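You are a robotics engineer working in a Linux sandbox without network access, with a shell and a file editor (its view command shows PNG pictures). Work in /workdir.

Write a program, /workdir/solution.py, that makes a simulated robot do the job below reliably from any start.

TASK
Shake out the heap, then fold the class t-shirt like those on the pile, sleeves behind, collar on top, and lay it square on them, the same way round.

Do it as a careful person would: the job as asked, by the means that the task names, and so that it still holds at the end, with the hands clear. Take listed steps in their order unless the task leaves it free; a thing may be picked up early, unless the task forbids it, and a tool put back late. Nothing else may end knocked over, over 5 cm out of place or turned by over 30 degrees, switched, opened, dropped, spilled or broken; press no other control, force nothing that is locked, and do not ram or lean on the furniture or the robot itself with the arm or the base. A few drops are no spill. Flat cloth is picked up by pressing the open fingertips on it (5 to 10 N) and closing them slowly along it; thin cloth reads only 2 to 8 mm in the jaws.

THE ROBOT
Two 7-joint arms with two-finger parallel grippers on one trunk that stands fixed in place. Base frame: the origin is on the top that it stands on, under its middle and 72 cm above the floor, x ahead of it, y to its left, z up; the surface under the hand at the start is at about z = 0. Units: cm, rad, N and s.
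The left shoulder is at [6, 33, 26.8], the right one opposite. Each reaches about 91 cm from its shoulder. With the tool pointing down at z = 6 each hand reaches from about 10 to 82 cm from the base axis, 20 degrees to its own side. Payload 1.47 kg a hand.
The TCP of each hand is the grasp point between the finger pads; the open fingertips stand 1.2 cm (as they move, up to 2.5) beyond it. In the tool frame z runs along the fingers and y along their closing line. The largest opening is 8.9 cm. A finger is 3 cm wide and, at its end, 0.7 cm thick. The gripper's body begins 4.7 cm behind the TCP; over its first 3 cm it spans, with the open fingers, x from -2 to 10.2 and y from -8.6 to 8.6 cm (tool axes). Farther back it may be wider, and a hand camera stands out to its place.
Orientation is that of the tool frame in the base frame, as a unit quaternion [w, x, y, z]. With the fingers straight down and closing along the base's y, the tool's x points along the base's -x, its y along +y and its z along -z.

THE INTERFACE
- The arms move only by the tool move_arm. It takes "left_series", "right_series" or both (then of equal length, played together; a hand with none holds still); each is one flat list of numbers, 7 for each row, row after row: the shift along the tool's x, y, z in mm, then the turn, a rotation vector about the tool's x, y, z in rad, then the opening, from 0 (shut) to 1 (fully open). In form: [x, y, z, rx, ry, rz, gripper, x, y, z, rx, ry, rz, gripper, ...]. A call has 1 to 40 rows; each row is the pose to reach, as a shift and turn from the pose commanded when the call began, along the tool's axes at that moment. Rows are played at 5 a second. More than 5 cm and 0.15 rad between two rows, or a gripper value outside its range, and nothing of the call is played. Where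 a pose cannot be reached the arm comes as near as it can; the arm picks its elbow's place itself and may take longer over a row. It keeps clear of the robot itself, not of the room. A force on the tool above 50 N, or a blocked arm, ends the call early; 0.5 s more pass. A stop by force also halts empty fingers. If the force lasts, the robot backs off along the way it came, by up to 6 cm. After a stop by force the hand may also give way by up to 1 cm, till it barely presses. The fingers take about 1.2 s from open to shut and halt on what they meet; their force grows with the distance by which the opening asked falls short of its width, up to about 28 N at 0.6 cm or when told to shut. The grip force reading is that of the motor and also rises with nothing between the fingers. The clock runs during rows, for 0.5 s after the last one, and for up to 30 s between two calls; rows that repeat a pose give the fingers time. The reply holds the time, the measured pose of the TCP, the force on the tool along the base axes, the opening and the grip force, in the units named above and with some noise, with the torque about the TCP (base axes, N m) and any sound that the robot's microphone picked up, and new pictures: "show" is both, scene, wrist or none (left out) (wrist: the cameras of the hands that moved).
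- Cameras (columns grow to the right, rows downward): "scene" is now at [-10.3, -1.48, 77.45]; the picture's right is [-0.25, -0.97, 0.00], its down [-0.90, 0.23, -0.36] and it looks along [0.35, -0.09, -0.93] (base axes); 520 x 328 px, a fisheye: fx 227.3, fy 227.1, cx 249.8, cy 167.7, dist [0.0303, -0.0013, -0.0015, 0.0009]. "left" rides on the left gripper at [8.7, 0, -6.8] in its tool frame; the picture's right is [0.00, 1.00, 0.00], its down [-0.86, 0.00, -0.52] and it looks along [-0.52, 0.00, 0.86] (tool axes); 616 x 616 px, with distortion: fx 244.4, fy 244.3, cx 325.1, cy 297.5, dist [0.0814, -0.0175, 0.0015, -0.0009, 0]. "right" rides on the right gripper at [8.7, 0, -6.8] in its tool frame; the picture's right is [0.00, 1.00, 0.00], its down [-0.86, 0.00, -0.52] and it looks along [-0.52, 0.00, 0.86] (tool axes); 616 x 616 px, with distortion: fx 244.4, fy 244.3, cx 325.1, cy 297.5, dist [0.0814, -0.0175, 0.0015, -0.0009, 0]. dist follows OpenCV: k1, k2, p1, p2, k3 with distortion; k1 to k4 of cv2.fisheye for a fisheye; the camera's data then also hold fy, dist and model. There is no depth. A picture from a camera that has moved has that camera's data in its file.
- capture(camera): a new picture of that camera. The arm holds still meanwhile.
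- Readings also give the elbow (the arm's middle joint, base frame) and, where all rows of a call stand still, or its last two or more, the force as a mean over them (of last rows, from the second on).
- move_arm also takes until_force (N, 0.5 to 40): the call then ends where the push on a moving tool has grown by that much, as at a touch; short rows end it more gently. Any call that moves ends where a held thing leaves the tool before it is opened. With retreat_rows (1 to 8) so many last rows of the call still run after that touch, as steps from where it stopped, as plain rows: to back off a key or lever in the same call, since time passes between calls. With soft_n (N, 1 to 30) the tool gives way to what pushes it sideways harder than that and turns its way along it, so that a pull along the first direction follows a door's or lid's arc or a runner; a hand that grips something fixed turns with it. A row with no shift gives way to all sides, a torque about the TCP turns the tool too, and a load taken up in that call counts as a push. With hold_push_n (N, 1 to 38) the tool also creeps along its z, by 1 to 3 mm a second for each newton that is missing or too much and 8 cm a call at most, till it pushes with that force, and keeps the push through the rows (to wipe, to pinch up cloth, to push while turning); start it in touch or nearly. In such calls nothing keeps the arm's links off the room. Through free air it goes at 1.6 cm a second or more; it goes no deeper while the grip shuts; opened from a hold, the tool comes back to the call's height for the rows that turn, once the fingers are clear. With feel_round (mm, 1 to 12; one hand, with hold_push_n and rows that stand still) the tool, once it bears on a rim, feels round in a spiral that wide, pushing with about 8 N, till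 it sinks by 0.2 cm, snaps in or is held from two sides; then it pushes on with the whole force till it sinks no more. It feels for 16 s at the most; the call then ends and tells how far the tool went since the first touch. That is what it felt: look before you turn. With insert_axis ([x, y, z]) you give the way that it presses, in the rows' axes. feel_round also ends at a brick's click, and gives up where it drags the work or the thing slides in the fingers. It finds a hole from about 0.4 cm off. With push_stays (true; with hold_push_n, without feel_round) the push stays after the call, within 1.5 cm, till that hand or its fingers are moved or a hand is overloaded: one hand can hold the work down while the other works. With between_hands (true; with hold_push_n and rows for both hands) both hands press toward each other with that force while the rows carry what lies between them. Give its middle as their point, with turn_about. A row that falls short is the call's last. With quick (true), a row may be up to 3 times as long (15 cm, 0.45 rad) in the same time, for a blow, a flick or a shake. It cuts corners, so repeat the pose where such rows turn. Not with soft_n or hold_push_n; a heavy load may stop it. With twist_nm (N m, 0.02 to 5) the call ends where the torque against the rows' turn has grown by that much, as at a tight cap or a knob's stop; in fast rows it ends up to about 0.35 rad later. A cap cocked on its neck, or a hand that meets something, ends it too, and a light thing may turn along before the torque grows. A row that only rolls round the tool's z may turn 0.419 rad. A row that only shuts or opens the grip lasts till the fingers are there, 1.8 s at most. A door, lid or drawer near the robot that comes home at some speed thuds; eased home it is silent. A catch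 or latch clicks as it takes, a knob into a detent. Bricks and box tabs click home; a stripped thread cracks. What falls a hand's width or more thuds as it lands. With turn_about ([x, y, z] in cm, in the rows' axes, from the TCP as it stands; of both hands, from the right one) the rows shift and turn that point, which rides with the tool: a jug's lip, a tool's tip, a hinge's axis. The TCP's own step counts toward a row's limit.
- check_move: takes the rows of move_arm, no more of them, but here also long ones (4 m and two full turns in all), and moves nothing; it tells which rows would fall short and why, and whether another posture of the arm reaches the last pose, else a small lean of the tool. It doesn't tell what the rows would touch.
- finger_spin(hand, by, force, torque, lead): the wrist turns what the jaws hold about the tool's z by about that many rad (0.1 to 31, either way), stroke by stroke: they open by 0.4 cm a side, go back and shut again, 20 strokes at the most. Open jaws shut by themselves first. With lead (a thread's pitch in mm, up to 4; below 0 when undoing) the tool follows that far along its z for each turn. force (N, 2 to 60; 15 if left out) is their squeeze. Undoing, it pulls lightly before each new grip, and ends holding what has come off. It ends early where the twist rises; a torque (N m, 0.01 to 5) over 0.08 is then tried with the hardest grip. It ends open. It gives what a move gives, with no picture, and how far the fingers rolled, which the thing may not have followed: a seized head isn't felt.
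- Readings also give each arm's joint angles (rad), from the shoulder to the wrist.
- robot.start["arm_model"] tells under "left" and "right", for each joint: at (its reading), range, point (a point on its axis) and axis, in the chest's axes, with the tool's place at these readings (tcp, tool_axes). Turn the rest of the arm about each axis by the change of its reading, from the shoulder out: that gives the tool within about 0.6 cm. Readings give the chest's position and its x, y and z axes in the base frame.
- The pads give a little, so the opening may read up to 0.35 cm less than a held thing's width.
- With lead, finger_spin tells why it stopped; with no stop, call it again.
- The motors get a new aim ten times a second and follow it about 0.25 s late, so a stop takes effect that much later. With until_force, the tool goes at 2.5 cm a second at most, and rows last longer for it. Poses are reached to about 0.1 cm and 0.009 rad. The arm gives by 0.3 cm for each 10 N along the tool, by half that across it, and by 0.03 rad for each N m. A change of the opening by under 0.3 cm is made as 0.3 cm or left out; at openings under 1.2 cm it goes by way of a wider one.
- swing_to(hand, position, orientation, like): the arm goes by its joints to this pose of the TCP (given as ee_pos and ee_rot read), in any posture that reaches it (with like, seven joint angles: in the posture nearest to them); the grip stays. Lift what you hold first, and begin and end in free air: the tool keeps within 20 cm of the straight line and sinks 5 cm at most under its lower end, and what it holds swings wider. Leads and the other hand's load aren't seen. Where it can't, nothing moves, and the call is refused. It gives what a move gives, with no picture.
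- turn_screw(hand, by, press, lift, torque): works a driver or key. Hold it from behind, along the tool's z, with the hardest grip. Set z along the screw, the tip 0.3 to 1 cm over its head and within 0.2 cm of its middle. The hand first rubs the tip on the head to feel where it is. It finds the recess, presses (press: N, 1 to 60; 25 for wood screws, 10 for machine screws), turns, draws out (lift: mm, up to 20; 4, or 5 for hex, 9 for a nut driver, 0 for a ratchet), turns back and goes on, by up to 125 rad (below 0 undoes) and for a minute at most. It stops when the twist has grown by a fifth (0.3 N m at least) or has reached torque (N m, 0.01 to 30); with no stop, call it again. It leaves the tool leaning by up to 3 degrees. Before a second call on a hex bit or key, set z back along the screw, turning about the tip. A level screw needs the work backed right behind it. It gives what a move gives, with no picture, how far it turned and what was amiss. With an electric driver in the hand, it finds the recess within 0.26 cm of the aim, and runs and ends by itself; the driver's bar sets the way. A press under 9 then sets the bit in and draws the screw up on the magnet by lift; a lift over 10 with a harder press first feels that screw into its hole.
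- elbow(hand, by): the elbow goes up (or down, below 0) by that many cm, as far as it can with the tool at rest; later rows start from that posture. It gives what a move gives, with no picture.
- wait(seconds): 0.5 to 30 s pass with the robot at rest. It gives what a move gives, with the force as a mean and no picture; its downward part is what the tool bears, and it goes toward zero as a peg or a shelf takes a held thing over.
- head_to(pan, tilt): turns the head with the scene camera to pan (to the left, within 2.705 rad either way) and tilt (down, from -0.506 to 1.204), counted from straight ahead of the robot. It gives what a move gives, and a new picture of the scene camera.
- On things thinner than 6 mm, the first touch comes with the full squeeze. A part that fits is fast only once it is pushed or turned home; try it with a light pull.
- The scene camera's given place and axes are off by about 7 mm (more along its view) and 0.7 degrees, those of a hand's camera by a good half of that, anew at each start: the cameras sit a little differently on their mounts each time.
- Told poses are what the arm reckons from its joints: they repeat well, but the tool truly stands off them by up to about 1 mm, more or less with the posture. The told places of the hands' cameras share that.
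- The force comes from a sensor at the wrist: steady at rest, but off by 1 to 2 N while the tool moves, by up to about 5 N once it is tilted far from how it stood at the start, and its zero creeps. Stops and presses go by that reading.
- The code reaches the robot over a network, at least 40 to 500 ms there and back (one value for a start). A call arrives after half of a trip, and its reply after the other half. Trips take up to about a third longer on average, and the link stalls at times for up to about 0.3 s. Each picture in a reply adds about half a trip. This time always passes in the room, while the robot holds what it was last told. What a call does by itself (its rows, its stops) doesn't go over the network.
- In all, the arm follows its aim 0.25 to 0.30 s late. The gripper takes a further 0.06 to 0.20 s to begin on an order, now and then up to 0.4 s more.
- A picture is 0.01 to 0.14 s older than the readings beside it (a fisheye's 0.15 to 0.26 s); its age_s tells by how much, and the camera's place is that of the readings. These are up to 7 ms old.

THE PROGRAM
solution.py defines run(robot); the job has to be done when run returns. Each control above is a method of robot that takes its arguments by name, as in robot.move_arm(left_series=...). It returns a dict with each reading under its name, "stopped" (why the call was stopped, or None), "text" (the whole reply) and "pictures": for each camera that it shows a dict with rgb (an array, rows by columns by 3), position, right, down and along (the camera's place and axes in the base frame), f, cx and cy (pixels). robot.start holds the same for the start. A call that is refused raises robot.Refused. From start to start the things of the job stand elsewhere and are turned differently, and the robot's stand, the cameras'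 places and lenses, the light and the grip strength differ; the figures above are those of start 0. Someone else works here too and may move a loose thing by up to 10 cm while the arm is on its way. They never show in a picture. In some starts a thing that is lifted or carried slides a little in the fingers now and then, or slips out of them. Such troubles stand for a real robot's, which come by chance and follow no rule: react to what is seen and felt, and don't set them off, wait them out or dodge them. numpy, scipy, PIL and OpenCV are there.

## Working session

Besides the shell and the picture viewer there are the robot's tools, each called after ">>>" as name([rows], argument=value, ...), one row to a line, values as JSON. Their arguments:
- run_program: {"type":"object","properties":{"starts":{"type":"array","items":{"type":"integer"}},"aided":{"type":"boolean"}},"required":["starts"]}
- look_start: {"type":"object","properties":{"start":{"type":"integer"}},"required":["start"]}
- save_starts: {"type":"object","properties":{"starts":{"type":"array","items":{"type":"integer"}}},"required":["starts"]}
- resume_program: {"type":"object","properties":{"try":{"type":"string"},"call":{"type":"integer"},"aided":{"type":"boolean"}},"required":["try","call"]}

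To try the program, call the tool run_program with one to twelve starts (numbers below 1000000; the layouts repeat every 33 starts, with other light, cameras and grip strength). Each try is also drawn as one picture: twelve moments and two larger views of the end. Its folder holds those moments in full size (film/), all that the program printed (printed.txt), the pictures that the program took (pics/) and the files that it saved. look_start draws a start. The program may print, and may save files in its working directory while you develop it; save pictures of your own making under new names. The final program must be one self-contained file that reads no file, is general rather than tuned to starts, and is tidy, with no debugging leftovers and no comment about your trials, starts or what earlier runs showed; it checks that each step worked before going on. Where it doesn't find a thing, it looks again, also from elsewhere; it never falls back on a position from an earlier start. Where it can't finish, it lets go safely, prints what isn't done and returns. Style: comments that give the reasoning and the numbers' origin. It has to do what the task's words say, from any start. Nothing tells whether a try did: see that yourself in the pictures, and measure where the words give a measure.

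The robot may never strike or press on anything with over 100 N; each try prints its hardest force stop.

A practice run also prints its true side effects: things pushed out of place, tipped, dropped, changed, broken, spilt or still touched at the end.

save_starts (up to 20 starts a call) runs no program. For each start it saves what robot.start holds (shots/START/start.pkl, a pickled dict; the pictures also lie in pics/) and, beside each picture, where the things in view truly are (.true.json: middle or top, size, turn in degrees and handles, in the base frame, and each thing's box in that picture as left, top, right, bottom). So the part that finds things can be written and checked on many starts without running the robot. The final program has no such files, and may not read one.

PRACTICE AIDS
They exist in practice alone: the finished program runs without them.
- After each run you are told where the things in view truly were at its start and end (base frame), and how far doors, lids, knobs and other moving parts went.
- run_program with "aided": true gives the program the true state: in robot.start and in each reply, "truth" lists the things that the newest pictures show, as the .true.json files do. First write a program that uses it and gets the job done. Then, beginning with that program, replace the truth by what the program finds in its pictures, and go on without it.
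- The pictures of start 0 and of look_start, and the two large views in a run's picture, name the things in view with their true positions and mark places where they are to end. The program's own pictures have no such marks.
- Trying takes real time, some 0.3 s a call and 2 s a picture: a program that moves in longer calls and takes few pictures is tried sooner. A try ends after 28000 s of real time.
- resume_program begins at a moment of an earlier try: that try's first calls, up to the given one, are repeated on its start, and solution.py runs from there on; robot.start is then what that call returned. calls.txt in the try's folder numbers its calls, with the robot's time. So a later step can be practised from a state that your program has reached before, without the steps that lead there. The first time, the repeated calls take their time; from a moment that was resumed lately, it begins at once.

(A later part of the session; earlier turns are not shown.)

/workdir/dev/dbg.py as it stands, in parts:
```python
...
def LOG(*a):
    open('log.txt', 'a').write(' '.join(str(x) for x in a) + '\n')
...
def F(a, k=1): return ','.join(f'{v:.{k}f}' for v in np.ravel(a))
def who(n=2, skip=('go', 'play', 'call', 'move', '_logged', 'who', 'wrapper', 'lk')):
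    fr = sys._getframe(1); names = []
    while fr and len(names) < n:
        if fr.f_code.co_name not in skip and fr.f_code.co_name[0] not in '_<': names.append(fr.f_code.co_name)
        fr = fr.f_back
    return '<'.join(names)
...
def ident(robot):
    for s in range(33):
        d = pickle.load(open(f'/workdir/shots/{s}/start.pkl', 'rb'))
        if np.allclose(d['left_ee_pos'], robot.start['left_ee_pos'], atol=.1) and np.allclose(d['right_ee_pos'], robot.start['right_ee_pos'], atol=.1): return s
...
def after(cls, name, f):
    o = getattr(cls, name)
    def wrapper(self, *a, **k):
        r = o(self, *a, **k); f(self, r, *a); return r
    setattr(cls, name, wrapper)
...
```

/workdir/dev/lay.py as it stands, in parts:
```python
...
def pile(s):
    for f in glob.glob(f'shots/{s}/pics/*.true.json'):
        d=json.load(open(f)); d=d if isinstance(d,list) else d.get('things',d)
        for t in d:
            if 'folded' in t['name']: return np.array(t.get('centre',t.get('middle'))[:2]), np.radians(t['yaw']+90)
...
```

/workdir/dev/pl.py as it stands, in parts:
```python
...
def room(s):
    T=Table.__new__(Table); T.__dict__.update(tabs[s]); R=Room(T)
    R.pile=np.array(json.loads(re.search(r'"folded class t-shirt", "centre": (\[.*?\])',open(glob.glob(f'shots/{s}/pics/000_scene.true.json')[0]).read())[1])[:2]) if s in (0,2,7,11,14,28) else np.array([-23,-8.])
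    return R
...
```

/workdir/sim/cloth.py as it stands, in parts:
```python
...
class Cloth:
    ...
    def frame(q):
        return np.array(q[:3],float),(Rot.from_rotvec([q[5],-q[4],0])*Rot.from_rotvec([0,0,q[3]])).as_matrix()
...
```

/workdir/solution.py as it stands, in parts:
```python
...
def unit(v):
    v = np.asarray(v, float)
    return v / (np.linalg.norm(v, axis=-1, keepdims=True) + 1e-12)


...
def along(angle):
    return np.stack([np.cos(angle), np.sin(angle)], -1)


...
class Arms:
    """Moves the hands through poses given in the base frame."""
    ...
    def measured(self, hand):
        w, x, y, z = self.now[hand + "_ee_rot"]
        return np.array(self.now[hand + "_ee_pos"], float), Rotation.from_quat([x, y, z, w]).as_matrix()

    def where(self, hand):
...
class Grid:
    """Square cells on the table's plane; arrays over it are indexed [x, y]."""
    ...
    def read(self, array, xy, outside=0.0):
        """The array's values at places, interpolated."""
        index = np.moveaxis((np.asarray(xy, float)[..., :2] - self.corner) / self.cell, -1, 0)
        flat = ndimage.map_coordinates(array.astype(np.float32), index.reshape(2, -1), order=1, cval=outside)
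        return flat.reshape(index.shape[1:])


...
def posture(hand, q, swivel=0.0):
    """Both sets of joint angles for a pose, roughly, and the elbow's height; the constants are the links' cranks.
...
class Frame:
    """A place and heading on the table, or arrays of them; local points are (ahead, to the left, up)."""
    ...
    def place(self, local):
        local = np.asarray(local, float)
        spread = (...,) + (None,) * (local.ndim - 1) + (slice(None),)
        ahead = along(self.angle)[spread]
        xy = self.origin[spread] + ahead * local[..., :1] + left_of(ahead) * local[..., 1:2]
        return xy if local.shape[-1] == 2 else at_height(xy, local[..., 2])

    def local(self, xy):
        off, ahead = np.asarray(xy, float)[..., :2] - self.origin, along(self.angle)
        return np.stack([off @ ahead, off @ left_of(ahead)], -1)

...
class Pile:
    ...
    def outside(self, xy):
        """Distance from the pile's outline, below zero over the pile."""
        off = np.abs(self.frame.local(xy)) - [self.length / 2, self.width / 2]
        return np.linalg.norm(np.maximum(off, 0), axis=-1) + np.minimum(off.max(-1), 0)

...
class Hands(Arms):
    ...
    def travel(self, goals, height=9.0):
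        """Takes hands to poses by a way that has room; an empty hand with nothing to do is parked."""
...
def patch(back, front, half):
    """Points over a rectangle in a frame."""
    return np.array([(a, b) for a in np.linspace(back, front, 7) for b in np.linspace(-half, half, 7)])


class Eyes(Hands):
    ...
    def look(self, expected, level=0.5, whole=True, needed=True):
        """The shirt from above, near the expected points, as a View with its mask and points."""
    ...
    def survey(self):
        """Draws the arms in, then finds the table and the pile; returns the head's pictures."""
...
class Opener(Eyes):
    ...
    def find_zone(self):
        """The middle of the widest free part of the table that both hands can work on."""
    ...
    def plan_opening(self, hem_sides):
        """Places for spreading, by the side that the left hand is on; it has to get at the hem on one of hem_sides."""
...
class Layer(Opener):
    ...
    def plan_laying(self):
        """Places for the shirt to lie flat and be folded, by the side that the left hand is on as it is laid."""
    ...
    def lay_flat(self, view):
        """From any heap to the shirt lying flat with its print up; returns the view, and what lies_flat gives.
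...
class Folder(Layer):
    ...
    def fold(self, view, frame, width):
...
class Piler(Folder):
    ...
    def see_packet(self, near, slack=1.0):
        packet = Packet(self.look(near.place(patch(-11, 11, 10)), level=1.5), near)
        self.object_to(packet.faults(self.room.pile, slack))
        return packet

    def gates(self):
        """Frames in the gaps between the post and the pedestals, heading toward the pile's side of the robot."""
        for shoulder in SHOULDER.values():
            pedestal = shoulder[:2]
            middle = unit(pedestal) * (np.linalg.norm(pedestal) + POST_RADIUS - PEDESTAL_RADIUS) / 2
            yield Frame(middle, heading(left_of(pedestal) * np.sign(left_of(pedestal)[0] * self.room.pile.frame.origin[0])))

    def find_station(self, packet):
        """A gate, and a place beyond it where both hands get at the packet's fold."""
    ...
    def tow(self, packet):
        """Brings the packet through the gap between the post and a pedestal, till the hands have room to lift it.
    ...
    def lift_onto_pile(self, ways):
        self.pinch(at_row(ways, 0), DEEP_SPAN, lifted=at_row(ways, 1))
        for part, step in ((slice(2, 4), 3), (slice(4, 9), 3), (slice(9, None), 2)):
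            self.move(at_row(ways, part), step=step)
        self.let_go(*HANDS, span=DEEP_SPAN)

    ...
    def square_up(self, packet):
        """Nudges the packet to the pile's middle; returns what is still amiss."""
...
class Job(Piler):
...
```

```bash
cd /workdir; cat dev/dbg.py dev/e15.py dev/e16.py dev/mocks.sh dev/mock.py /tmp/dbgm.py
```

```text
# ---- development only
import time, pickle, sys, os
_T0 = time.time(); _N = [0]; LIMIT = [1e9]
class Overtime(BaseException): pass
def LOG(*a):
    open('log.txt', 'a').write(' '.join(str(x) for x in a) + '\n')
def print(*a): LOG('SAYS', *a)
def F(a, k=1): return ','.join(f'{v:.{k}f}' for v in np.ravel(a))
def who(n=2, skip=('go', 'play', 'call', 'move', '_logged', 'who', 'wrapper', 'lk')):
    fr = sys._getframe(1); names = []
    while fr and len(names) < n:
        if fr.f_code.co_name not in skip and fr.f_code.co_name[0] not in '_<': names.append(fr.f_code.co_name)
        fr = fr.f_back
    return '<'.join(names)
_call = Arms.call
def _logged(self, name, **kw):
    if time.time() - _T0 > LIMIT[0]: raise Overtime()
    l = _call(self, name, **kw); _N[0] += 1
    LOG(f"{_N[0]} [{time.time()-_T0:.0f} t={l['t']:.1f} c={time.process_time():.0f}] {who()} " + ' '.join(f"{h[0].upper()} {F(self.where(h)[:6])} w{l[h+'_grip_width']} F{l[h+'_wrist_force'][2]:.0f} q{F(l[h+'_joint angles'])}" for h in HANDS), (l.get('stopped') or '')[:150], ' '.join(x[:200] for x in l['text'].split('\n') if 'short' in x))
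    return l
Arms.call = _logged
def truth(r, tag=''):
    T = [t for t in r.get('truth', []) if 'teal' in t['name']]
    if not T: return None
    T = T[0]; LOG(f"   truth {tag} own {T['own_corners']} neck {T['neck']} open {T['lies_open']} top {T['top_z']} corners {T['corners']}"); return T
def ident(robot):
    for s in range(33):
        d = pickle.load(open(f'/workdir/shots/{s}/start.pkl', 'rb'))
        if np.allclose(d['left_ee_pos'], robot.start['left_ee_pos'], atol=.1) and np.allclose(d['right_ee_pos'], robot.start['right_ee_pos'], atol=.1): return s
_V = [0]
def snap(view, tag, marks=(), half=32):
    c = view.colours; g = np.exp(c[..., 2]); im = np.clip(np.stack([g * np.exp(c[..., 1]), g, g * np.exp(c[..., 0])], -1) * 1.15, 0, 255).astype('u1')
    im[~view.seen] = 40
    if view.mask is not None:
        im[view.mask & ~ndimage.binary_erosion(view.mask)] = (255, 255, 0)
        if view.area(view.mask) < 600 and max(box(view.points)[2:]) < 30: half = 20
    im = np.ascontiguousarray(im)
    for m in marks:
        i = (np.asarray(m)[:2] - view.grid.corner) / view.grid.cell; cv2.circle(im, (int(i[1]), int(i[0])), 1, (0, 0, 255), -1)
    n = im.shape[0] // 2; k = min(n, int(half / view.grid.cell)); im = im[n - k:n + k, n - k:n + k][::-1, ::-1]
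    _V[0] += 1; cv2.imwrite(f'v{_V[0]:02d}_{tag}.png', im)
    pickle.dump((view.grid.corner, np.packbits(view.mask), view.mask.shape, view.picture.astype('f2')), open(f'v{_V[0]:02d}.pkl', 'wb'))
def after(cls, name, f):
    o = getattr(cls, name)
    def wrapper(self, *a, **k):
        r = o(self, *a, **k); f(self, r, *a); return r
    setattr(cls, name, wrapper)
def _looked(self, view, *a):
    if view is None: LOG('   nothing seen'); return
    T = truth(self.shot, 'look')
    snap(view, f'{_N[0]}' + who(1)[:9], T['own_corners'] + [T['neck']] if T else ())
after(Eyes, 'look', _looked)
def _picture(self, camera):
    self.shot = self.robot.capture(camera=camera); _N[0] += 1; return self.shot['pictures'][camera]
Arms.picture = _picture
def _chosen(self, r, *a):
    lean = max(np.linalg.norm(w[0, LEAN]) for w in r[1].values())
    if who(1) not in ('let_go', 'height_by_sight', 'take_sleeves') and who(2) != 'spreading_ways<take_sleeves' and (r[2] < .5 or who(1) in ('lifting_ways',)): LOG('   room', who(1), ''.join(h[0] for h in r[1]), r[0], round(float(r[2]), 1), 'lean0', F(lean, 2))
after(Hands, 'choose', _chosen)
after(Hands, 'find_way', lambda self, r, *a: r[1] > 1.2 and LOG('   lack', ''.join(h[0] for h in r[0]), F(r[1])))
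def _flat(self, r, view, laid):
    f, l, w = squared(view.points, Frame(laid.origin, laid.angle + np.pi), .08, .5); a, b = edges(f.local(view.points), np.linspace(.05, .85, 9) * l)
    LOG('   FLAT' if r else '   notflat', f't={self.now["t"]:.0f}', F([l, w]), 'print', len(view.picture) // 16, F(f.local(view.picture).mean(0) - [l, 0]) if len(view.picture) else '', F(b, 0), F(-a, 0), 'rough', F(view.roughness(), 0))
after(Layer, 'lies_flat', _flat)
def _faults(self, r, pile, *a):
    loc = self.frame.local(self.view.points); v = self.view
    LOG('   packet', F(self.frame.origin, 0), F(np.degrees(wrap(self.frame.angle)), 0), 'LW', F([self.length, self.width]), 'w', F(np.diff(edges(loc, [9, 4.5, 0, -4, -7]), axis=0)), 'out', F((np.abs(loc) - [self.length / 2, self.width / 2]).max(0)),
        'fill', F(v.area(v.mask) / self.length / self.width, 2), 'pr', F(self.frame.local(v.picture).mean(0)) if len(v.picture) else '', 'rough', F(v.roughness(), 0), *r)
after(Packet, 'faults', _faults)
def _tv(pic, middle, height, o=Eyes.top_view):
    v = o(pic, middle, height); _tv.last = v; return v
Eyes.top_view = staticmethod(_tv)
def _onpile(self, r, packet):
    p, v = self.room.pile, _tv.last; loc = p.frame.local(v.points); T = truth(self.shot, 'end')
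    snap(v, f'{_N[0]}pile', [*p.frame.place([(a * 11.45, b * 9.45) for a in (-1, 0, 1) for b in (-1, 0, 1)])], 20)
    LOG('   ONPILE', f't={self.now["t"]:.0f}', 'off', F(r[0]), 'ext', F(loc.max(0)), F(-loc.min(0)), 'w', F(np.diff(edges(loc, [-9, -4.5, 0, 4, 7]), axis=0)), 'rough', F(v.roughness(), 0), *r[1])
    if T: LOG('   END corners', F(p.frame.local(T['corners'])), 'own', F(p.frame.local(T['own_corners'])), 'neck', F(p.frame.local(T['neck'])), 'top', T['top_z'])
after(Piler, 'see_on_pile', _onpile)
after(Folder, 'fold_side', lambda self, r, v, f, s, *a: LOG('   side', F(np.diff(edges(f.local(r.points), [3, 11, 19, 27, 35]), axis=0)), 'rough', F(r.roughness(), 0)))
after(Piler, 'find_station', lambda self, r, *a: LOG('   station', F(r[1].origin), F(np.degrees(wrap(r[1].angle)), 0)))
after(Hands, 'pinch', lambda self, r, *a: who(1) in ('tuck_under', 'lift_onto_pile') and LOG('   held', F([self.width(h) for h in HANDS if h in self.holding], 2)))
after(Eyes, 'measure_pile', lambda self, p, *a: LOG('pile', *((F(p.frame.origin), F(np.degrees(p.frame.angle)), F([p.length, p.width, p.height])) if p else ())))
after(Layer, 'take_sleeves', lambda self, r, v, *a: LOG('   sleeves', r, 'print', len(v.picture) // 16))
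after(Opener, 'take_diagonal', lambda self, r, *a: LOG('   diag'))
after(Layer, 'lay_by_hem', lambda self, r, *a: LOG('   hem', [s for s, (f, _) in self.laying.items() if f is r], F(a[1])))
def keep(j):
    pickle.dump(dict(table=vars(j.room.table), pile=(j.room.pile.frame.origin, j.room.pile.frame.angle, j.room.pile.length, j.room.pile.width, j.room.pile.height), zone=j.zone), open('state.pkl', 'wb'))
def _planned(j, *a):
    LOG('final', *[f'{n}{s}: {F(f.origin, 0)} {F(np.degrees(wrap(f.angle)), 0)}' for n, d in (('L', {f'{s}{"e" * (t is OVER_EDGE)}': f for s, (f, t) in j.laying.items()}), ('S', j.spreading)) for s, f in d.items()]); keep(j)
    j.call('head_to', pan=0 if j.zone[0] > 0 else -2.7, tilt=1.2)
after(Opener, 'plan_opening', _planned)
_usable = usable
def usable(plans):
    LOG('bf', *[f'{s}: {F(p[0])}' for s, p in plans.items()]); return _usable(plans)
def guarded(f):
    def run(robot):
        import traceback
        try: f(robot)
        except Overtime: LOG('OVERTIME')
        except Exception: LOG(traceback.format_exc())
    return run
_run = run

def _lenient(self, faults):
    if faults: LOG('   FAULT', faults)
    if self.packet_size > 29 or 'does not show its print' in faults: Piler.object_to(self, faults)
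Job.object_to = _lenient
after(Packet, 'faults', lambda p, r, *a: setattr(Job, 'packet_size', max(p.length, p.width)))
after(Piler, 'see_on_pile', lambda *a: setattr(Job, 'packet_size', 0))
after(Layer, 'lies_flat', lambda j, r, *a: r and LIMIT.__setitem__(0, 4800))

@guarded
def run(robot):
    sid = ident(robot); STYLE['taut'] = 1.2 * ((sid or 0) % 2); LOG('layout', sid, 'taut', STYLE['taut']); LIMIT[0] = 3400
    _run(robot)

@guarded
def run(robot):
    j = Piler(robot); sid = ident(robot); j.survey(); j.travel({})
    h = {0: 'left', 2: 'right', 7: 'left', 11: 'right', 14: 'left', 28: 'left'}[sid]; s = SIDES[h]
    def P(b, r, z, rl=0.0, lean=(0, 0)):
        a = -s * b
        return pose(at_height(SHOULDER[h][:2] + r * along(a), z), a + rl, lean, 3.0)
    def ask(way, tag):
        r = robot.check_move(**j.series({h: np.array(way)})); LOG('CHK', tag, r['text'][:420].replace('\n', ' '))
    if sid in (0, 2):
        # real moves toward the mast from behind, a row for each 0.03 rad
        for z, r in ((16, 48), (16, 41), (6, 56), (28, 48), (36, 44), (3, 42)):
            try:
                j.travel({h: P(2.65, r, max(z, 10))}); j.straighten(h); j.go({h: P(2.6, r, z)[None]}); j.straighten(h)
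                j.go({h: np.array([P(b, r, z) for b in np.arange(2.57, 2.0, -.03)])})
                q = j.where(h); LOG('REACHED', h, z, r, 'bearing', F(-s * bearing(h, q), 3), 'model', F(j.room.for_arms({h: q})), 'elbow', j.now[h + '_elbow'], j.now[h + '_joint angles'])
                j.go({h: P(2.65, r, z)[None]})
            except (Setback, robot.Refused) as e: LOG('FAIL', e)
    if sid in (7, 11):
        for z, r in ((16, 48), (3, 42), (36, 44)):
            for rl in (1.5, -1.5):
                try:
                    j.travel({h: P(2.65, r, max(z, 10), rl)}); j.straighten(h); j.go({h: P(2.6, r, z, rl)[None]}); j.straighten(h)
                    j.go({h: np.array([P(b, r, z, rl) for b in np.arange(2.57, 2.0, -.03)])})
                    q = j.where(h); LOG('REACHED', h, z, r, rl, 'bearing', F(-s * bearing(h, q), 3), 'model', F(j.room.for_arms({h: q})), 'elbow', j.now[h + '_elbow'], j.now[h + '_joint angles'])
                    j.go({h: P(2.65, r, z, rl)[None]})
                except (Setback, robot.Refused) as e: LOG('FAIL', e)
    if sid in (14, 28):
        # past the first joint's end
        for z, r in ((8, 45), (8, 60), (8, 30)) if sid == 14 else ((40, 45), (25, 55), (8, 22)):
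            try:
                j.travel({h: P(2.7, r, max(z, 10))}); j.straighten(h); j.go({h: P(2.7, r, z)[None]})
                for top in (3.1, 3.4, 3.7):
                    j.go({h: np.array([P(b, r, z) for b in np.linspace(top - .3, top, 4)])}); LOG('AT', z, r, top, 'elbow', j.now[h + '_elbow'])
                j.go({h: np.array([P(b, r, z) for b in np.linspace(3.7, 2.7, 8)])})
            except (Setback, robot.Refused) as e: LOG('FAIL', e)
cd /workdir; export OMP_NUM_THREADS=1 OPENBLAS_NUM_THREADS=1; echo "$@" | tr ' ' '\n' | xargs -P2 -I{} sh -c "python3 dev/mock.py {} $MV"
for s in "$@"; do echo "== $s $(grep -v '^[0-9]' /tmp/mock$s/log.txt | grep -v '^pile\|   packet\|^None\|Traceback\|held\|flat\|FLAT\|   side\|^layout\|diag\|ONPILE\|\^\^' | tr -s ' ' | tr '\n' ';' | sed 's/room //g; s/lean0 //g; s/tuck_under/t/g; s/lifting_ways/T3/g; s/ print [0-9]*//g; s/\] [0-9.]*;/];/g' | cut -c1-${W:-620}) $(grep '^[0-9]' /tmp/mock$s/log.txt | tail -1 | cut -d' ' -f1,3,4)"; done
python3 - "$@" <<'P'
import sys,cv2,numpy as np,os
ims=[cv2.imread(f'/tmp/mock{s}/plan.png') for s in sys.argv[1:] if os.path.exists(f'/tmp/mock{s}/plan.png')]; N=min(5,len(ims)); ims+=[ims[0]*0]*(-len(ims)%N)
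cv2.imwrite('v/a.jpg',np.vstack([np.hstack(ims[i:i+N]) for i in range(0,len(ims),N)]))
P
import sys,pickle,os,json,re,glob,time
# mock.py layout [pile x,y,deg] [k=v ...]: the geometry of a run, with cloth that does what it should
S=int(sys.argv[1]); tag=sys.argv[1]; os.makedirs(f'/tmp/mock{tag}',exist_ok=True)
code=open('/workdir/solution.py').read(); os.chdir(f'/tmp/mock{tag}'); os.system('rm -f *')
exec(code)
VAR=dict(a.split('=') for a in sys.argv[2:] if '=' in a)
tabs=pickle.load(open('/workdir/dev/tabs.pkl','rb'))
for f in glob.glob('/workdir/runs/0*/state.pkl'):
    n=int(f.split('start')[1].split('/')[0])%33
    if n not in tabs: tabs[n]=pickle.load(open(f,'rb'))['table']
for n in (8,9): tabs.setdefault(n,tabs[13])
PILES={1:(-26.7,-18,-47),3:(-20,-16.3,-70),4:(-18.4,-13.7,-25),5:(-19.7,-14.2,-74),6:(-24.7,-9.8,-30),8:(-22.3,-9.5,-12),9:(-20.2,-7.3,-39),10:(-23.4,-3.1,-66),12:(-19.3,-10.6,-15),13:(-21.6,-9.3,-33),15:(-16.3,-10.3,-51)}
for f in glob.glob(f'/workdir/shots/{S}/pics/*.true.json'):
    for t in json.load(open(f))['things']:
        if 'folded' in t['name']: PILES[S]=(*t.get('centre',t.get('middle'))[:2],t['yaw']+90)
for f in glob.glob('/workdir/runs/01[89]*/state.pkl'):
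    o,a=pickle.load(open(f,'rb'))['pile'][:2]; PILES[int(f.split('start')[1].split('/')[0])]=(*o,np.degrees(a))
famA=S in (0,2,7,11,14,28)
P=PILES.get(S,(-23,-8,-45)); P=[eval(a) for a in sys.argv[2:] if ',' in a][0] if any(',' in a for a in sys.argv[2:]) else P
PF=Frame(P[:2],np.radians(P[2]))
CL=[np.array([43,-38.] if famA else [20,2.])+along(np.arange(12)*np.pi/6)*[9,11]]
def inside(poly,xy):
    g=Grid((0,0),100,.25); im=np.zeros(g.xy.shape[:2],'u1'); cv2.fillPoly(im,[np.round((poly-g.corner)/.25)[:,::-1].astype('i4')],1); i=np.clip(((xy-g.corner)/.25).astype(int),0,799); return im[i[...,0],i[...,1]]>0
class Rob:
    class Refused(Exception): pass
    def __init__(s):
        s.start=pickle.load(open(f'/workdir/shots/{S}/start.pkl','rb')); s.now=dict(s.start); s.a=Arms(s); s.turn={h:s.a.where(h)[TURN] for h in HANDS}; s.t0=time.process_time(); s.T=0
    def reply(s,dt): s.T+=dt; s.now=dict(s.now,t=s.T+time.process_time()-s.t0,stopped=None,text=''); return s.now
    def move_arm(s,show=None,quick=False,**k):
        s.a.now=s.now; s.now=dict(s.now)
        for h in HANDS:
            if h+'_series' not in k: continue
            rows=np.reshape(k[h+'_series'],(-1,7)); p,ax=s.a.measured(h); lim=3 if quick else 1
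            d=np.diff(np.r_[np.zeros((1,7)),rows],axis=0); assert np.linalg.norm(d[:,:3],axis=1).max()<=50*lim and len(rows)<=40
            prev=Rotation.identity()
            for r in rows:
                R=Rotation.from_rotvec(r[3:6]); assert (prev.inv()*R).magnitude()<=.15*lim,(prev.inv()*R).magnitude(); prev=R
                A=ax@R.as_matrix(); lean=unit(A[:2,2])*np.arccos(min(1,-A[2,2])); up=Rotation.from_rotvec(at_height(left_of(lean),0)).as_matrix()@A
                s.turn[h]+=wrap(heading(up[:,0])-s.turn[h]); q=p+ax@r[:3]/10; b=bearing(h,q-24.7*A[:,2])
                if abs(s.turn[h]-b)>3.05 and s.T>4: LOG('!! roll',h,s.turn[h]-b)
            x,y,z,w=Rotation.from_matrix(A).as_quat(); s.now[h+'_ee_pos']=list(q); s.now[h+'_ee_rot']=[w,x,y,z]; s.now[h+'_grip_width']=round(max(rows[-1,6]*8.9,.4),1)
            s.now[h+'_joint angles']=[-b*SIDES[h]]+[0]*5+[(s.turn[h]-b)*SIDES[h]]
        return s.reply(len(rows)*.2+.8)
    def check_move(s,**k): return {'text':'every row is in reach','every row is in reach':1}
    def swing_to(s,**k): return s.reply(1)
    def wait(s,seconds): return s.reply(seconds)
    def head_to(s,**k): return s.reply(2)
    def capture(s,camera):
        t=time.process_time()
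        s.a.now=s.now; p,ax=s.a.measured(camera); pic=dict(s.start['pictures'][camera]); pic.update(position=p+ax@[8.7,0,-6.8],right=ax@[0,1,0],down=ax@unit([-.86,0,-.52]),along=ax@unit([-.52,0,.86]),dist=[0]*5)
        v,u=np.mgrid[:616,:616].astype('f4'); rays=pic['along']+((u-pic['cx'])/pic['f'])[...,None]*pic['right']+((v-pic['cy'])/pic['fy'])[...,None]*pic['down']
        hit=lambda z:(pic['position']+rays*((z-pic['position'][2])/np.minimum(rays[...,2:],-.05)))[...,:2]
        im=np.zeros((616,616,3),'u1')+np.array([190,150,85],'u1'); im[inside(CL[0],hit(.8))]=(45,100,80)
        if len(CL)>1: im[np.linalg.norm(hit(.8)-CL[1],axis=-1)<3]=(210,130,40)
        l=PF.local(hit(5.8)); im[(abs(l[...,0])<10.9)&(abs(l[...,1])<9)]=(45,100,80); im[(abs(l[...,0]+5)<3)&(abs(l[...,1])<4)]=(210,130,40)
        pic['rgb']=im; s.t0+=time.process_time()-t; return dict(s.reply(.4),pictures={camera:pic})
Hands.set_elbow=lambda *a:None
def sym(p): p=np.array(p,float); return np.r_[p,p[::-1]*[1,-1]]
def tinit(self,v): self.__dict__.update(tabs[S])
Table.__init__=tinit
Eyes.cloth_on_table=lambda self,s:[Grid(CL[0].mean(0),8,1).xy.reshape(-1,2)[::2]]+[PF.place(patch(-11,11,9)).repeat(9,0)]*(not self.room.pile)
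def hook(cls,name,f):
    o=getattr(cls,name)
    def wrapper(self,*a,**k): f(self,*a,**k); return o(self,*a,**k)
    setattr(cls,name,wrapper)
def put(p,*pr): CL[:]=[p,*pr]
hook(Opener,'draw_out',lambda j,h,w:put(j.drawing[h].place(sym([(-5,1),(5,7),(30,2)]))))
cnt=[0]; FACE=['face' not in VAR]
def ld(j,ways,frame):
    if who(2).endswith('<spread'):
        cnt[0]+=1; put(frame.place(sym([(0,15),(21,15),(25,22),(29,20)]) if cnt[0]>1 else np.array([(1,8),(22,22),(27,20),(27,-20),(22,-22)])))
        if cnt[0]==1 and 'pr' in VAR: CL.append(frame.place([18,0]))
    else:
        lk.k=getattr(lk,'k',0)+1; put(frame.place(T),*[frame.place([15,0])]*('face' not in VAR or lk.k>1)); lk.f=frame; lk.n=0
T=sym([(-1,5),(3,15),(7,23),(15,20),(15,15.3),(40,15.3)])
def lk(j,expected,*a,**k):
    if who(1)=='fold_side':
        lk.n+=1; put(lk.f.place(np.clip(T,[-9,-8.4],[99,99 if lk.n==1 else 8.4])),lk.f.place([15,0]))
    if who(2)=='see_packet<work': put(lk.f.place(sym([(2,9.8),(24.5,8.5)])),lk.f.place([18,0]))
hook(Opener,'lay_down',ld)
hook(Eyes,'look',lk)
hook(Piler,'push',lambda j,pk,frames:put(frames[-1].place(sym([(-11.2,9.8),(11.2,8.5)])),frames[-1].place([5,0])))
def t3(j,ways): j.slung=ways; put(np.array([(90,90),(91,90),(90,91.)]))
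hook(Piler,'lift_onto_pile',t3)
Job.has_time=lambda j:j.now['t']<100
_hbt=Eyes.height_by_touch
Eyes.height_by_touch=lambda j,p:(_hbt(j,p),5.8)[1]
ident=lambda r:S
PUSH=[]
hook(Eyes,'survey',lambda j:globals().__setitem__('J',j))
after(Hands,'choose',lambda j,r,*a:who(1)=='push' and PUSH.extend(r[1].values()))
run(Rob())
if 'J' in globals():
    H=300; g=Grid((0,0) if famA else (8,-2),62,124/H); t=J.room.table; im=np.full(g.xy.shape[:2]+(3,),60,'u1')
    im[t.inside(g.xy)>0]=(110,170,210); im[t.from_walls(g.xy)+3<0]=(200,200,200); im[J.room.pile.outside(g.xy)<0]=(80,130,30)
    PX=lambda p:tuple(int(v) for v in ((np.asarray(p)[:2]-g.corner)/g.cell)[::-1])
    for h in HANDS: cv2.circle(im,PX(SHOULDER[h]),int(6.5/g.cell),(255,255,255),-1)
    cv2.circle(im,PX((0,0)),int(4.3/g.cell),(0,0,0),-1)
    poly=lambda p,c,cl=True:cv2.polylines(im,[np.array([PX(q) for q in p])],cl,c,1)
    poly(PF.place([(0,0),(11,0)]),(0,0,0))
    for s,(f,_) in J.laying.items(): poly(f.place(T),(255,0,0) if s>0 else (0,0,255))
    for s,f in J.spreading.items(): poly(f.place(sym([(0,15),(21,15),(25,22),(29,20)])),(0,255,255) if s>0 else (255,255,0))
    for w in PUSH:
        for q in w[::3]: poly(Frame(q[:2],q[3]).place(sym([(-10.7,9.4),(10.7,9.4)])),(0,90,0))
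    if hasattr(J,'slung'):
        for h,w in J.slung.items():
            for q in w: poly([q[:2],flange(q)[:2]],(255,0,255) if h=='left' else (255,255,255))
    im=np.ascontiguousarray(im[::-1,::-1]); cv2.putText(im,tag,(2,14),0,.5,(0,0,255),2); cv2.imwrite('plan.png',im)
KINDS='wall below mastH mastA self span j1 roll lean'.split()
def _why(self, r, *a):
    if r[2] < VARW and who(1) != 'let_go':
        m = self.margins(r[1]); names=[h[0]+k for h in ([x for x in self.holding if x not in r[1]]+list(r[1])) for k in KINDS]+['arms']*2
        LOG('   why', who(1), [(i, names[np.argmin(x)], round(float(x.min()),1)) for i,x in enumerate(m) if x.min()<0.3], {h:F(w[0,:6]) for h,w in r[1].items()})
VARW=0
after(Hands,'choose',_why)
```

```bash
cd /workdir; cat > dev/e17.py <<'E'

# cloth-free run on the robot: pictures of the cloth are faked after the survey
CL = [np.array([(90, 90), (91, 90), (90, 91.)])]
def inside(poly, xy):
    g = Grid((0, 0), 100, .25); im = np.zeros(g.xy.shape[:2], 'u1'); cv2.fillPoly(im, [np.round((poly - g.corner) / .25)[:, ::-1].astype('i4')], 1); i = np.clip(((xy - g.corner) / .25).astype(int), 0, 799); return im[i[..., 0], i[..., 1]] > 0
def fake(self, camera):
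    self.shot = {}; PF = self.room.pile.frame
    p, ax = self.measured(camera); pic = dict(self.robot.start['pictures'][camera]); pic.update(position=p + ax @ [8.7, 0, -6.8], right=ax @ [0, 1, 0], down=ax @ unit([-.86, 0, -.52]), along=ax @ unit([-.52, 0, .86]), dist=[0] * 5)
    v, u = np.mgrid[:616, :616].astype('f4'); rays = pic['along'] + ((u - pic['cx']) / pic['f'])[..., None] * pic['right'] + ((v - pic['cy']) / pic['fy'])[..., None] * pic['down']
    hit = lambda z: (pic['position'] + rays * ((z - pic['position'][2]) / np.minimum(rays[..., 2:], -.05)))[..., :2]
    im = np.zeros((616, 616, 3), 'u1') + np.array([190, 150, 85], 'u1'); im[inside(CL[0], hit(.8))] = (45, 100, 80)
    if len(CL) > 1: im[np.linalg.norm(hit(.8) - CL[1], axis=-1) < 3] = (210, 130, 40)
    l = PF.local(hit(self.room.pile.height)); im[(abs(l[..., 0]) < 10.9) & (abs(l[..., 1]) < 9)] = (45, 100, 80); im[(abs(l[..., 0] + 5) < 3) & (abs(l[..., 1]) < 4)] = (210, 130, 40)
    pic['rgb'] = im; return pic
def sym(p): p = np.array(p, float); return np.r_[p, p[::-1] * [1, -1]]
def hook(cls, name, f):
    o = getattr(cls, name)
    def wrapper(self, *a, **k): f(self, *a, **k); return o(self, *a, **k)
    setattr(cls, name, wrapper)
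def put(p, *pr): CL[:] = [p, *pr]
hook(Opener, 'draw_out', lambda j, h, w: put(j.drawing[h].place(sym([(-5, 1), (5, 7), (30, 2)]))))
cnt = [0]
def ld(j, ways, frame):
    if who(2).endswith('<spread'):
        cnt[0] += 1; put(frame.place(sym([(0, 15), (21, 15), (25, 22), (29, 20)]) if cnt[0] > 1 else np.array([(1, 8), (22, 22), (27, 20), (27, -20), (22, -22)])))
    else:
        put(frame.place(TT), frame.place([15, 0])); lk.f = frame; lk.n = 0
TT = sym([(-1, 5), (3, 15), (7, 23), (15, 20), (15, 15.3), (40, 15.3)])
def lk(j, expected, *a, **k):
    if who(1) == 'fold_side':
        lk.n += 1; put(lk.f.place(np.clip(TT, [-9, -8.4], [99, 99 if lk.n == 1 else 8.4])), lk.f.place([15, 0]))
    if who(2) == 'see_packet<work' and hasattr(lk, 'f'): put(lk.f.place(sym([(2, 9.8), (24.5, 8.5)])), lk.f.place([18, 0]))
hook(Opener, 'lay_down', ld)
hook(Eyes, 'look', lk)
def putp(f): put(f.place(sym([(-11.2, 9.8), (11.2, 8.5)])), f.place([5, 0]))
hook(Piler, 'push', lambda j, pk, frames: putp(frames[-1]))
hook(Piler, 'lift_onto_pile', lambda j, w: put(np.array([(90, 90), (91, 90), (90, 91.)])))
Arms.width = lambda self, h: max(0.4, self.now[h + '_grip_width'])
def _el(self, r, hand, swivel):
    if swivel: LOG('   elbow', hand, swivel, self.now[hand + '_elbow'], 'want z', F(posture(hand, self.where(hand), swivel)[1]))
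after(Hands, 'set_elbow', _el)

@guarded
def run(robot):
    sid = ident(robot); LOG('layout', sid); LIMIT[0] = 1500
    j = Job(robot); j.survey(); j.zone = j.find_zone(); j.plan_laying(); j.plan_opening([-s for s in j.laying])
    Arms.picture = fake
    if j.zone[0] < 0:
        put(j.zone + along(np.arange(12) * np.pi / 6) * [9, 11])
        near = j.fold(*j.lay_flat(j.look(j.zone + patch(-9, 9, 9)))); lk.f
        put(lk.f.place(sym([(2, 9.8), (24.5, 8.5)])), lk.f.place([18, 0]))
    else:
        g = min(j.gates(), key=lambda g: -j.room.pile.outside(g.origin)); near = Frame(g.place([-17, 0]), g.angle); putp(near)
        g = j.find_station(j.see_packet(near))[0]; near = Frame(g.place([-17, 0]), g.angle); putp(near)
    packet = j.see_packet(near)
    packet, ways = j.tow(packet)
    j.lift_onto_pile(ways)
    j.square_up(packet); j.travel({}); LOG('DONE')
E
cat src/*.py dev/dbg.py dev/e17.py > solution.py; python3 -c "import ast;ast.parse(open('solution.py').read())"
```

```text
(no output)
```

>>> run_program(starts=[4,15,10,22,5,13,21,1,18,0,7,11])

```text
start 4: the program ran to its end; ended at 115 s after 55 calls; force stops 0; side effects: none; picture: runs/026_start4/film.png
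truly, at the start (base frame, cm): teal class t-shirt middle [24.2, 5.4, 3.2], its own corners (two of the hem, then the upper outer ends) [[16.6, 7.9, 0.1], [23.7, 5.9, 0.1], [25.1, -5.6, 0.1], [21.9, 14.5, 0.1]], the middle of its top edge [31.1, 0.2, 0.5], 20% lying open
truly, at the end (base frame, cm): teal class t-shirt middle [23.8, 5.6, 2.9], its own corners (two of the hem, then the upper outer ends) [[16.7, 7.4, 0.1], [23.7, 5.8, 0.1], [25.1, -5.6, 0.1], [21.8, 14.6, 0.1]], the middle of its top edge [31.1, 0.2, 0.5], 20% lying open; folded class t-shirt middle [-18.4, -13.7, 5.2], turned -115.0 degrees; folded class t-shirt middle [-18.4, -13.9, 3.1], turned -115.0 degrees; folded class t-shirt middle [-18.1, -14.3, 1.0], turned -116.0 degrees

start 15: the program ran to its end; ended at 119 s after 56 calls; force stops 0; side effects: class tee is still touched; picture: runs/026_start15/film.png
truly, at the start (base frame, cm): teal class t-shirt middle [17.3, 8.0, 3.2], its own corners (two of the hem, then the upper outer ends) [[9.8, 10.4, 0.1], [16.8, 8.5, 0.1], [18.3, -3.0, 0.1], [15.0, 17.1, 0.1]], the middle of its top edge [24.3, 2.8, 0.5], 21% lying open
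truly, at the end (base frame, cm): teal class t-shirt middle [-11.5, -16.9, 18.6], its own corners (two of the hem, then the upper outer ends) [[-17.2, -20.2, 24.8], [-17.4, -21.3, 8.3], [-5.0, -7.4, 1.8], [-9.7, -8.0, 25.4]], the middle of its top edge [-14.8, -19.7, 8.3], 15% lying open; folded class t-shirt middle [-16.3, -10.3, 5.2], turned -141.0 degrees; folded class t-shirt middle [-16.6, -10.7, 3.1], turned -140.0 degrees; folded class t-shirt middle [-16.7, -11.3, 1.0], turned -142.0 degrees

start 10: the program ran to its end; ended at 147 s after 61 calls; force stops 0; side effects: none; picture: runs/026_start10/film.png
truly, at the start (base frame, cm): teal class t-shirt middle [16.6, 11.2, 3.2], its own corners (two of the hem, then the upper outer ends) [[9.7, 15.2, 0.1], [16.2, 11.9, 0.1], [15.3, 0.3, 0.1], [16.3, 20.7, 0.1]], the middle of its top edge [22.3, 4.7, 0.5], 21% lying open
truly, at the end (base frame, cm): teal class t-shirt middle [-22.7, -4.6, 6.6], its own corners (two of the hem, then the upper outer ends) [[-28.9, 2.4, 6.4], [-30.0, -3.1, 6.4], [-16.4, -19.3, 0.1], [-21.5, 4.1, 6.3]], the middle of its top edge [-14.6, -12.7, 4.8], 34% lying open

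start 22: the program ran to its end; ended at 133 s after 57 calls; force stops 0; side effects: none; picture: runs/026_start22/film.png
truly, at the start (base frame, cm): teal class t-shirt middle [24.8, 13.1, 3.2], its own corners (two of the hem, then the upper outer ends) [[17.8, 16.8, 0.1], [24.4, 13.7, 0.1], [23.9, 2.1, 0.1], [24.1, 22.5, 0.1]], the middle of its top edge [30.8, 6.8, 0.5], 20% lying open
truly, at the end (base frame, cm): teal class t-shirt middle [24.2, 13.3, 2.8], its own corners (two of the hem, then the upper outer ends) [[17.5, 16.7, 0.1], [24.2, 13.8, 0.1], [23.9, 2.1, 0.1], [23.7, 22.6, 0.1]], the middle of its top edge [30.8, 6.8, 0.6], 21% lying open

start 5: the program ran to its end; ended at 141 s after 63 calls; force stops 0; side effects: none; picture: runs/026_start5/film.png
truly, at the start (base frame, cm): teal class t-shirt middle [26.0, 4.0, 3.2], its own corners (two of the hem, then the upper outer ends) [[21.2, 10.3, 0.1], [26.0, 4.8, 0.1], [20.6, -5.6, 0.1], [29.3, 12.9, 0.1]], the middle of its top edge [28.9, -4.2, 0.5], 21% lying open
truly, at the end (base frame, cm): teal class t-shirt middle [26.0, 4.0, 3.2], its own corners (two of the hem, then the upper outer ends) [[21.2, 10.3, 0.1], [26.0, 4.8, 0.1], [20.6, -5.6, 0.1], [29.3, 12.9, 0.1]], the middle of its top edge [28.9, -4.2, 0.5], 21% lying open; folded class t-shirt middle [-19.7, -14.2, 5.2], turned -164.0 degrees; folded class t-shirt middle [-19.6, -13.9, 3.1], turned -163.0 degrees

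start 13: the program ran to its end; ended at 134 s after 63 calls; force stops 0; side effects: none; picture: runs/026_start13/film.png
truly, at the start (base frame, cm): teal class t-shirt middle [29.5, 9.0, 3.2], its own corners (two of the hem, then the upper outer ends) [[26.2, 16.2, 0.1], [29.6, 9.7, 0.1], [22.1, 0.8, 0.1], [34.7, 16.9, 0.1]], the middle of its top edge [30.5, 0.3, 0.5], 21% lying open
truly, at the end (base frame, cm): teal class t-shirt middle [29.5, 9.0, 3.2], its own corners (two of the hem, then the upper outer ends) [[26.2, 16.2, 0.1], [29.6, 9.7, 0.1], [22.1, 0.8, 0.1], [34.7, 16.9, 0.1]], the middle of its top edge [30.5, 0.3, 0.5], 21% lying open; folded class t-shirt middle [-22.0, -9.8, 5.2], turned -123.0 degrees

start 21: the program ran to its end; ended at 122 s after 56 calls; force stops 0; side effects: none; picture: runs/026_start21/film.png
truly, at the start (base frame, cm): teal class t-shirt middle [27.5, 9.5, 3.2], its own corners (two of the hem, then the upper outer ends) [[22.4, 15.6, 0.1], [27.4, 10.3, 0.1], [22.5, -0.3, 0.1], [30.4, 18.5, 0.1]], the middle of its top edge [30.7, 1.4, 0.5], 21% lying open
truly, at the end (base frame, cm): teal class t-shirt middle [27.5, 9.5, 3.2], its own corners (two of the hem, then the upper outer ends) [[22.4, 15.6, 0.1], [27.4, 10.3, 0.1], [22.5, -0.3, 0.1], [30.4, 18.5, 0.1]], the middle of its top edge [30.7, 1.4, 0.5], 21% lying open; folded class t-shirt middle [-17.6, -9.3, 5.2], turned -125.0 degrees; folded class t-shirt middle [-17.0, -9.2, 3.1], turned -124.0 degrees; folded class t-shirt middle [-16.9, -9.7, 1.0], turned -126.0 degrees

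start 1: the program ran to its end; ended at 132 s after 59 calls; force stops 1, the hardest at 50 N; side effects: none; picture: runs/026_start1/film.png
truly, at the start (base frame, cm): teal class t-shirt middle [20.2, 1.6, 3.2], its own corners (two of the hem, then the upper outer ends) [[14.1, 6.7, 0.1], [20.0, 2.3, 0.1], [17.2, -9.0, 0.1], [21.4, 11.0, 0.1]], the middle of its top edge [24.9, -5.7, 0.5], 21% lying open
truly, at the end (base frame, cm): teal class t-shirt middle [20.2, 1.7, 3.1], its own corners (two of the hem, then the upper outer ends) [[14.1, 6.7, 0.1], [20.0, 2.3, 0.1], [17.2, -9.0, 0.1], [21.4, 11.0, 0.1]], the middle of its top edge [24.9, -5.7, 0.5], 21% lying open; folded class t-shirt middle [-26.2, -18.1, 5.2], turned -139.0 degrees; folded class t-shirt middle [-26.4, -18.4, 3.1], turned -138.0 degrees

start 18: the program ran to its end; ended at 150 s after 64 calls; force stops 0; side effects: none; picture: runs/026_start18/film.png
truly, at the start (base frame, cm): teal class t-shirt middle [26.2, 10.6, 3.2], its own corners (two of the hem, then the upper outer ends) [[21.4, 16.9, 0.1], [26.2, 11.4, 0.1], [20.9, 1.0, 0.1], [29.5, 19.5, 0.1]], the middle of its top edge [29.1, 2.4, 0.5], 21% lying open
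truly, at the end (base frame, cm): teal class t-shirt middle [26.3, 10.6, 3.2], its own corners (two of the hem, then the upper outer ends) [[21.4, 16.9, 0.1], [26.2, 11.4, 0.1], [20.9, 1.0, 0.1], [29.5, 19.5, 0.1]], the middle of its top edge [29.1, 2.4, 0.5], 21% lying open; folded class t-shirt middle [-20.2, -10.5, 5.2], turned -138.0 degrees

start 0: the program ran to its end; ended at 271 s after 103 calls; force stops 0; side effects: none; picture: runs/026_start0/film.png
truly, at the start (base frame, cm): teal class t-shirt middle [43.2, -37.4, 3.2], its own corners (two of the hem, then the upper outer ends) [[49.1, -32.0, 0.1], [44.0, -37.2, 0.1], [33.1, -32.9, 0.1], [52.3, -39.9, 0.1]], the middle of its top edge [35.3, -40.9, 0.5], 21% lying open; folded class t-shirt middle [29.6, -9.4, 5.2], turned 141.0 degrees; folded class t-shirt middle [29.7, -9.9, 3.1], turned 142.0 degrees; folded class t-shirt middle [29.1, -9.9, 1.0], turned 140.0 degrees
truly, at the end (base frame, cm): teal class t-shirt middle [43.2, -37.4, 3.2], its own corners (two of the hem, then the upper outer ends) [[49.1, -32.0, 0.1], [44.0, -37.2, 0.1], [33.1, -32.9, 0.1], [52.3, -39.9, 0.1]], the middle of its top edge [35.3, -40.9, 0.5], 21% lying open
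truly, parts that move: flags drawer slides from 0 (shut) to 220 (open) mm: 0 at the start, 0 to 0 on the way, 0 at the end

start 7: the program ran to its end; ended at 420 s after 163 calls; force stops 0; side effects: none; picture: runs/026_start7/film.png
truly, at the start (base frame, cm): teal class t-shirt middle [36.9, -43.7, 3.2], its own corners (two of the hem, then the upper outer ends) [[41.4, -37.1, 0.1], [37.6, -43.3, 0.1], [26.1, -41.5, 0.1], [46.4, -44.0, 0.1]], the middle of its top edge [30.0, -48.9, 0.5], 20% lying open; folded class t-shirt middle [33.3, -6.2, 5.2], turned 124.0 degrees; folded class t-shirt middle [32.8, -5.7, 3.1], turned 124.0 degrees; folded class t-shirt middle [32.4, -5.7, 1.0], turned 123.0 degrees
truly, at the end (base frame, cm): teal class t-shirt middle [36.9, -43.7, 3.2], its own corners (two of the hem, then the upper outer ends) [[41.4, -37.1, 0.1], [37.6, -43.3, 0.1], [26.1, -41.5, 0.1], [46.4, -44.0, 0.1]], the middle of its top edge [30.0, -48.9, 0.5], 20% lying open
truly, parts that move: flags drawer slides from 0 (shut) to 220 (open) mm: 0 at the start, 0 to 0 on the way, 0 at the end

start 11: the program ran to its end; ended at 421 s after 158 calls; force stops 1, the hardest at 50 N; side effects: none; picture: runs/026_start11/film.png
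truly, at the start (base frame, cm): teal class t-shirt middle [41.8, -46.4, 3.2], its own corners (two of the hem, then the upper outer ends) [[48.6, -42.3, 0.1], [42.6, -46.4, 0.1], [32.8, -40.1, 0.1], [50.3, -50.6, 0.1]], the middle of its top edge [33.4, -48.4, 0.5], 20% lying open; folded class t-shirt middle [32.5, -5.8, 5.2], turned 127.0 degrees; folded class t-shirt middle [32.0, -5.4, 3.1], turned 127.0 degrees; folded class t-shirt middle [31.4, -5.3, 1.0], turned 126.0 degrees
truly, at the end (base frame, cm): teal class t-shirt middle [41.8, -46.4, 3.2], its own corners (two of the hem, then the upper outer ends) [[48.6, -42.3, 0.1], [42.6, -46.4, 0.1], [32.8, -40.1, 0.1], [50.3, -50.6, 0.1]], the middle of its top edge [33.4, -48.4, 0.5], 20% lying open
truly, parts that move: flags drawer slides from 0 (shut) to 220 (open) mm: 0 at the start, 0 to 0 on the way, 0 at the end
```

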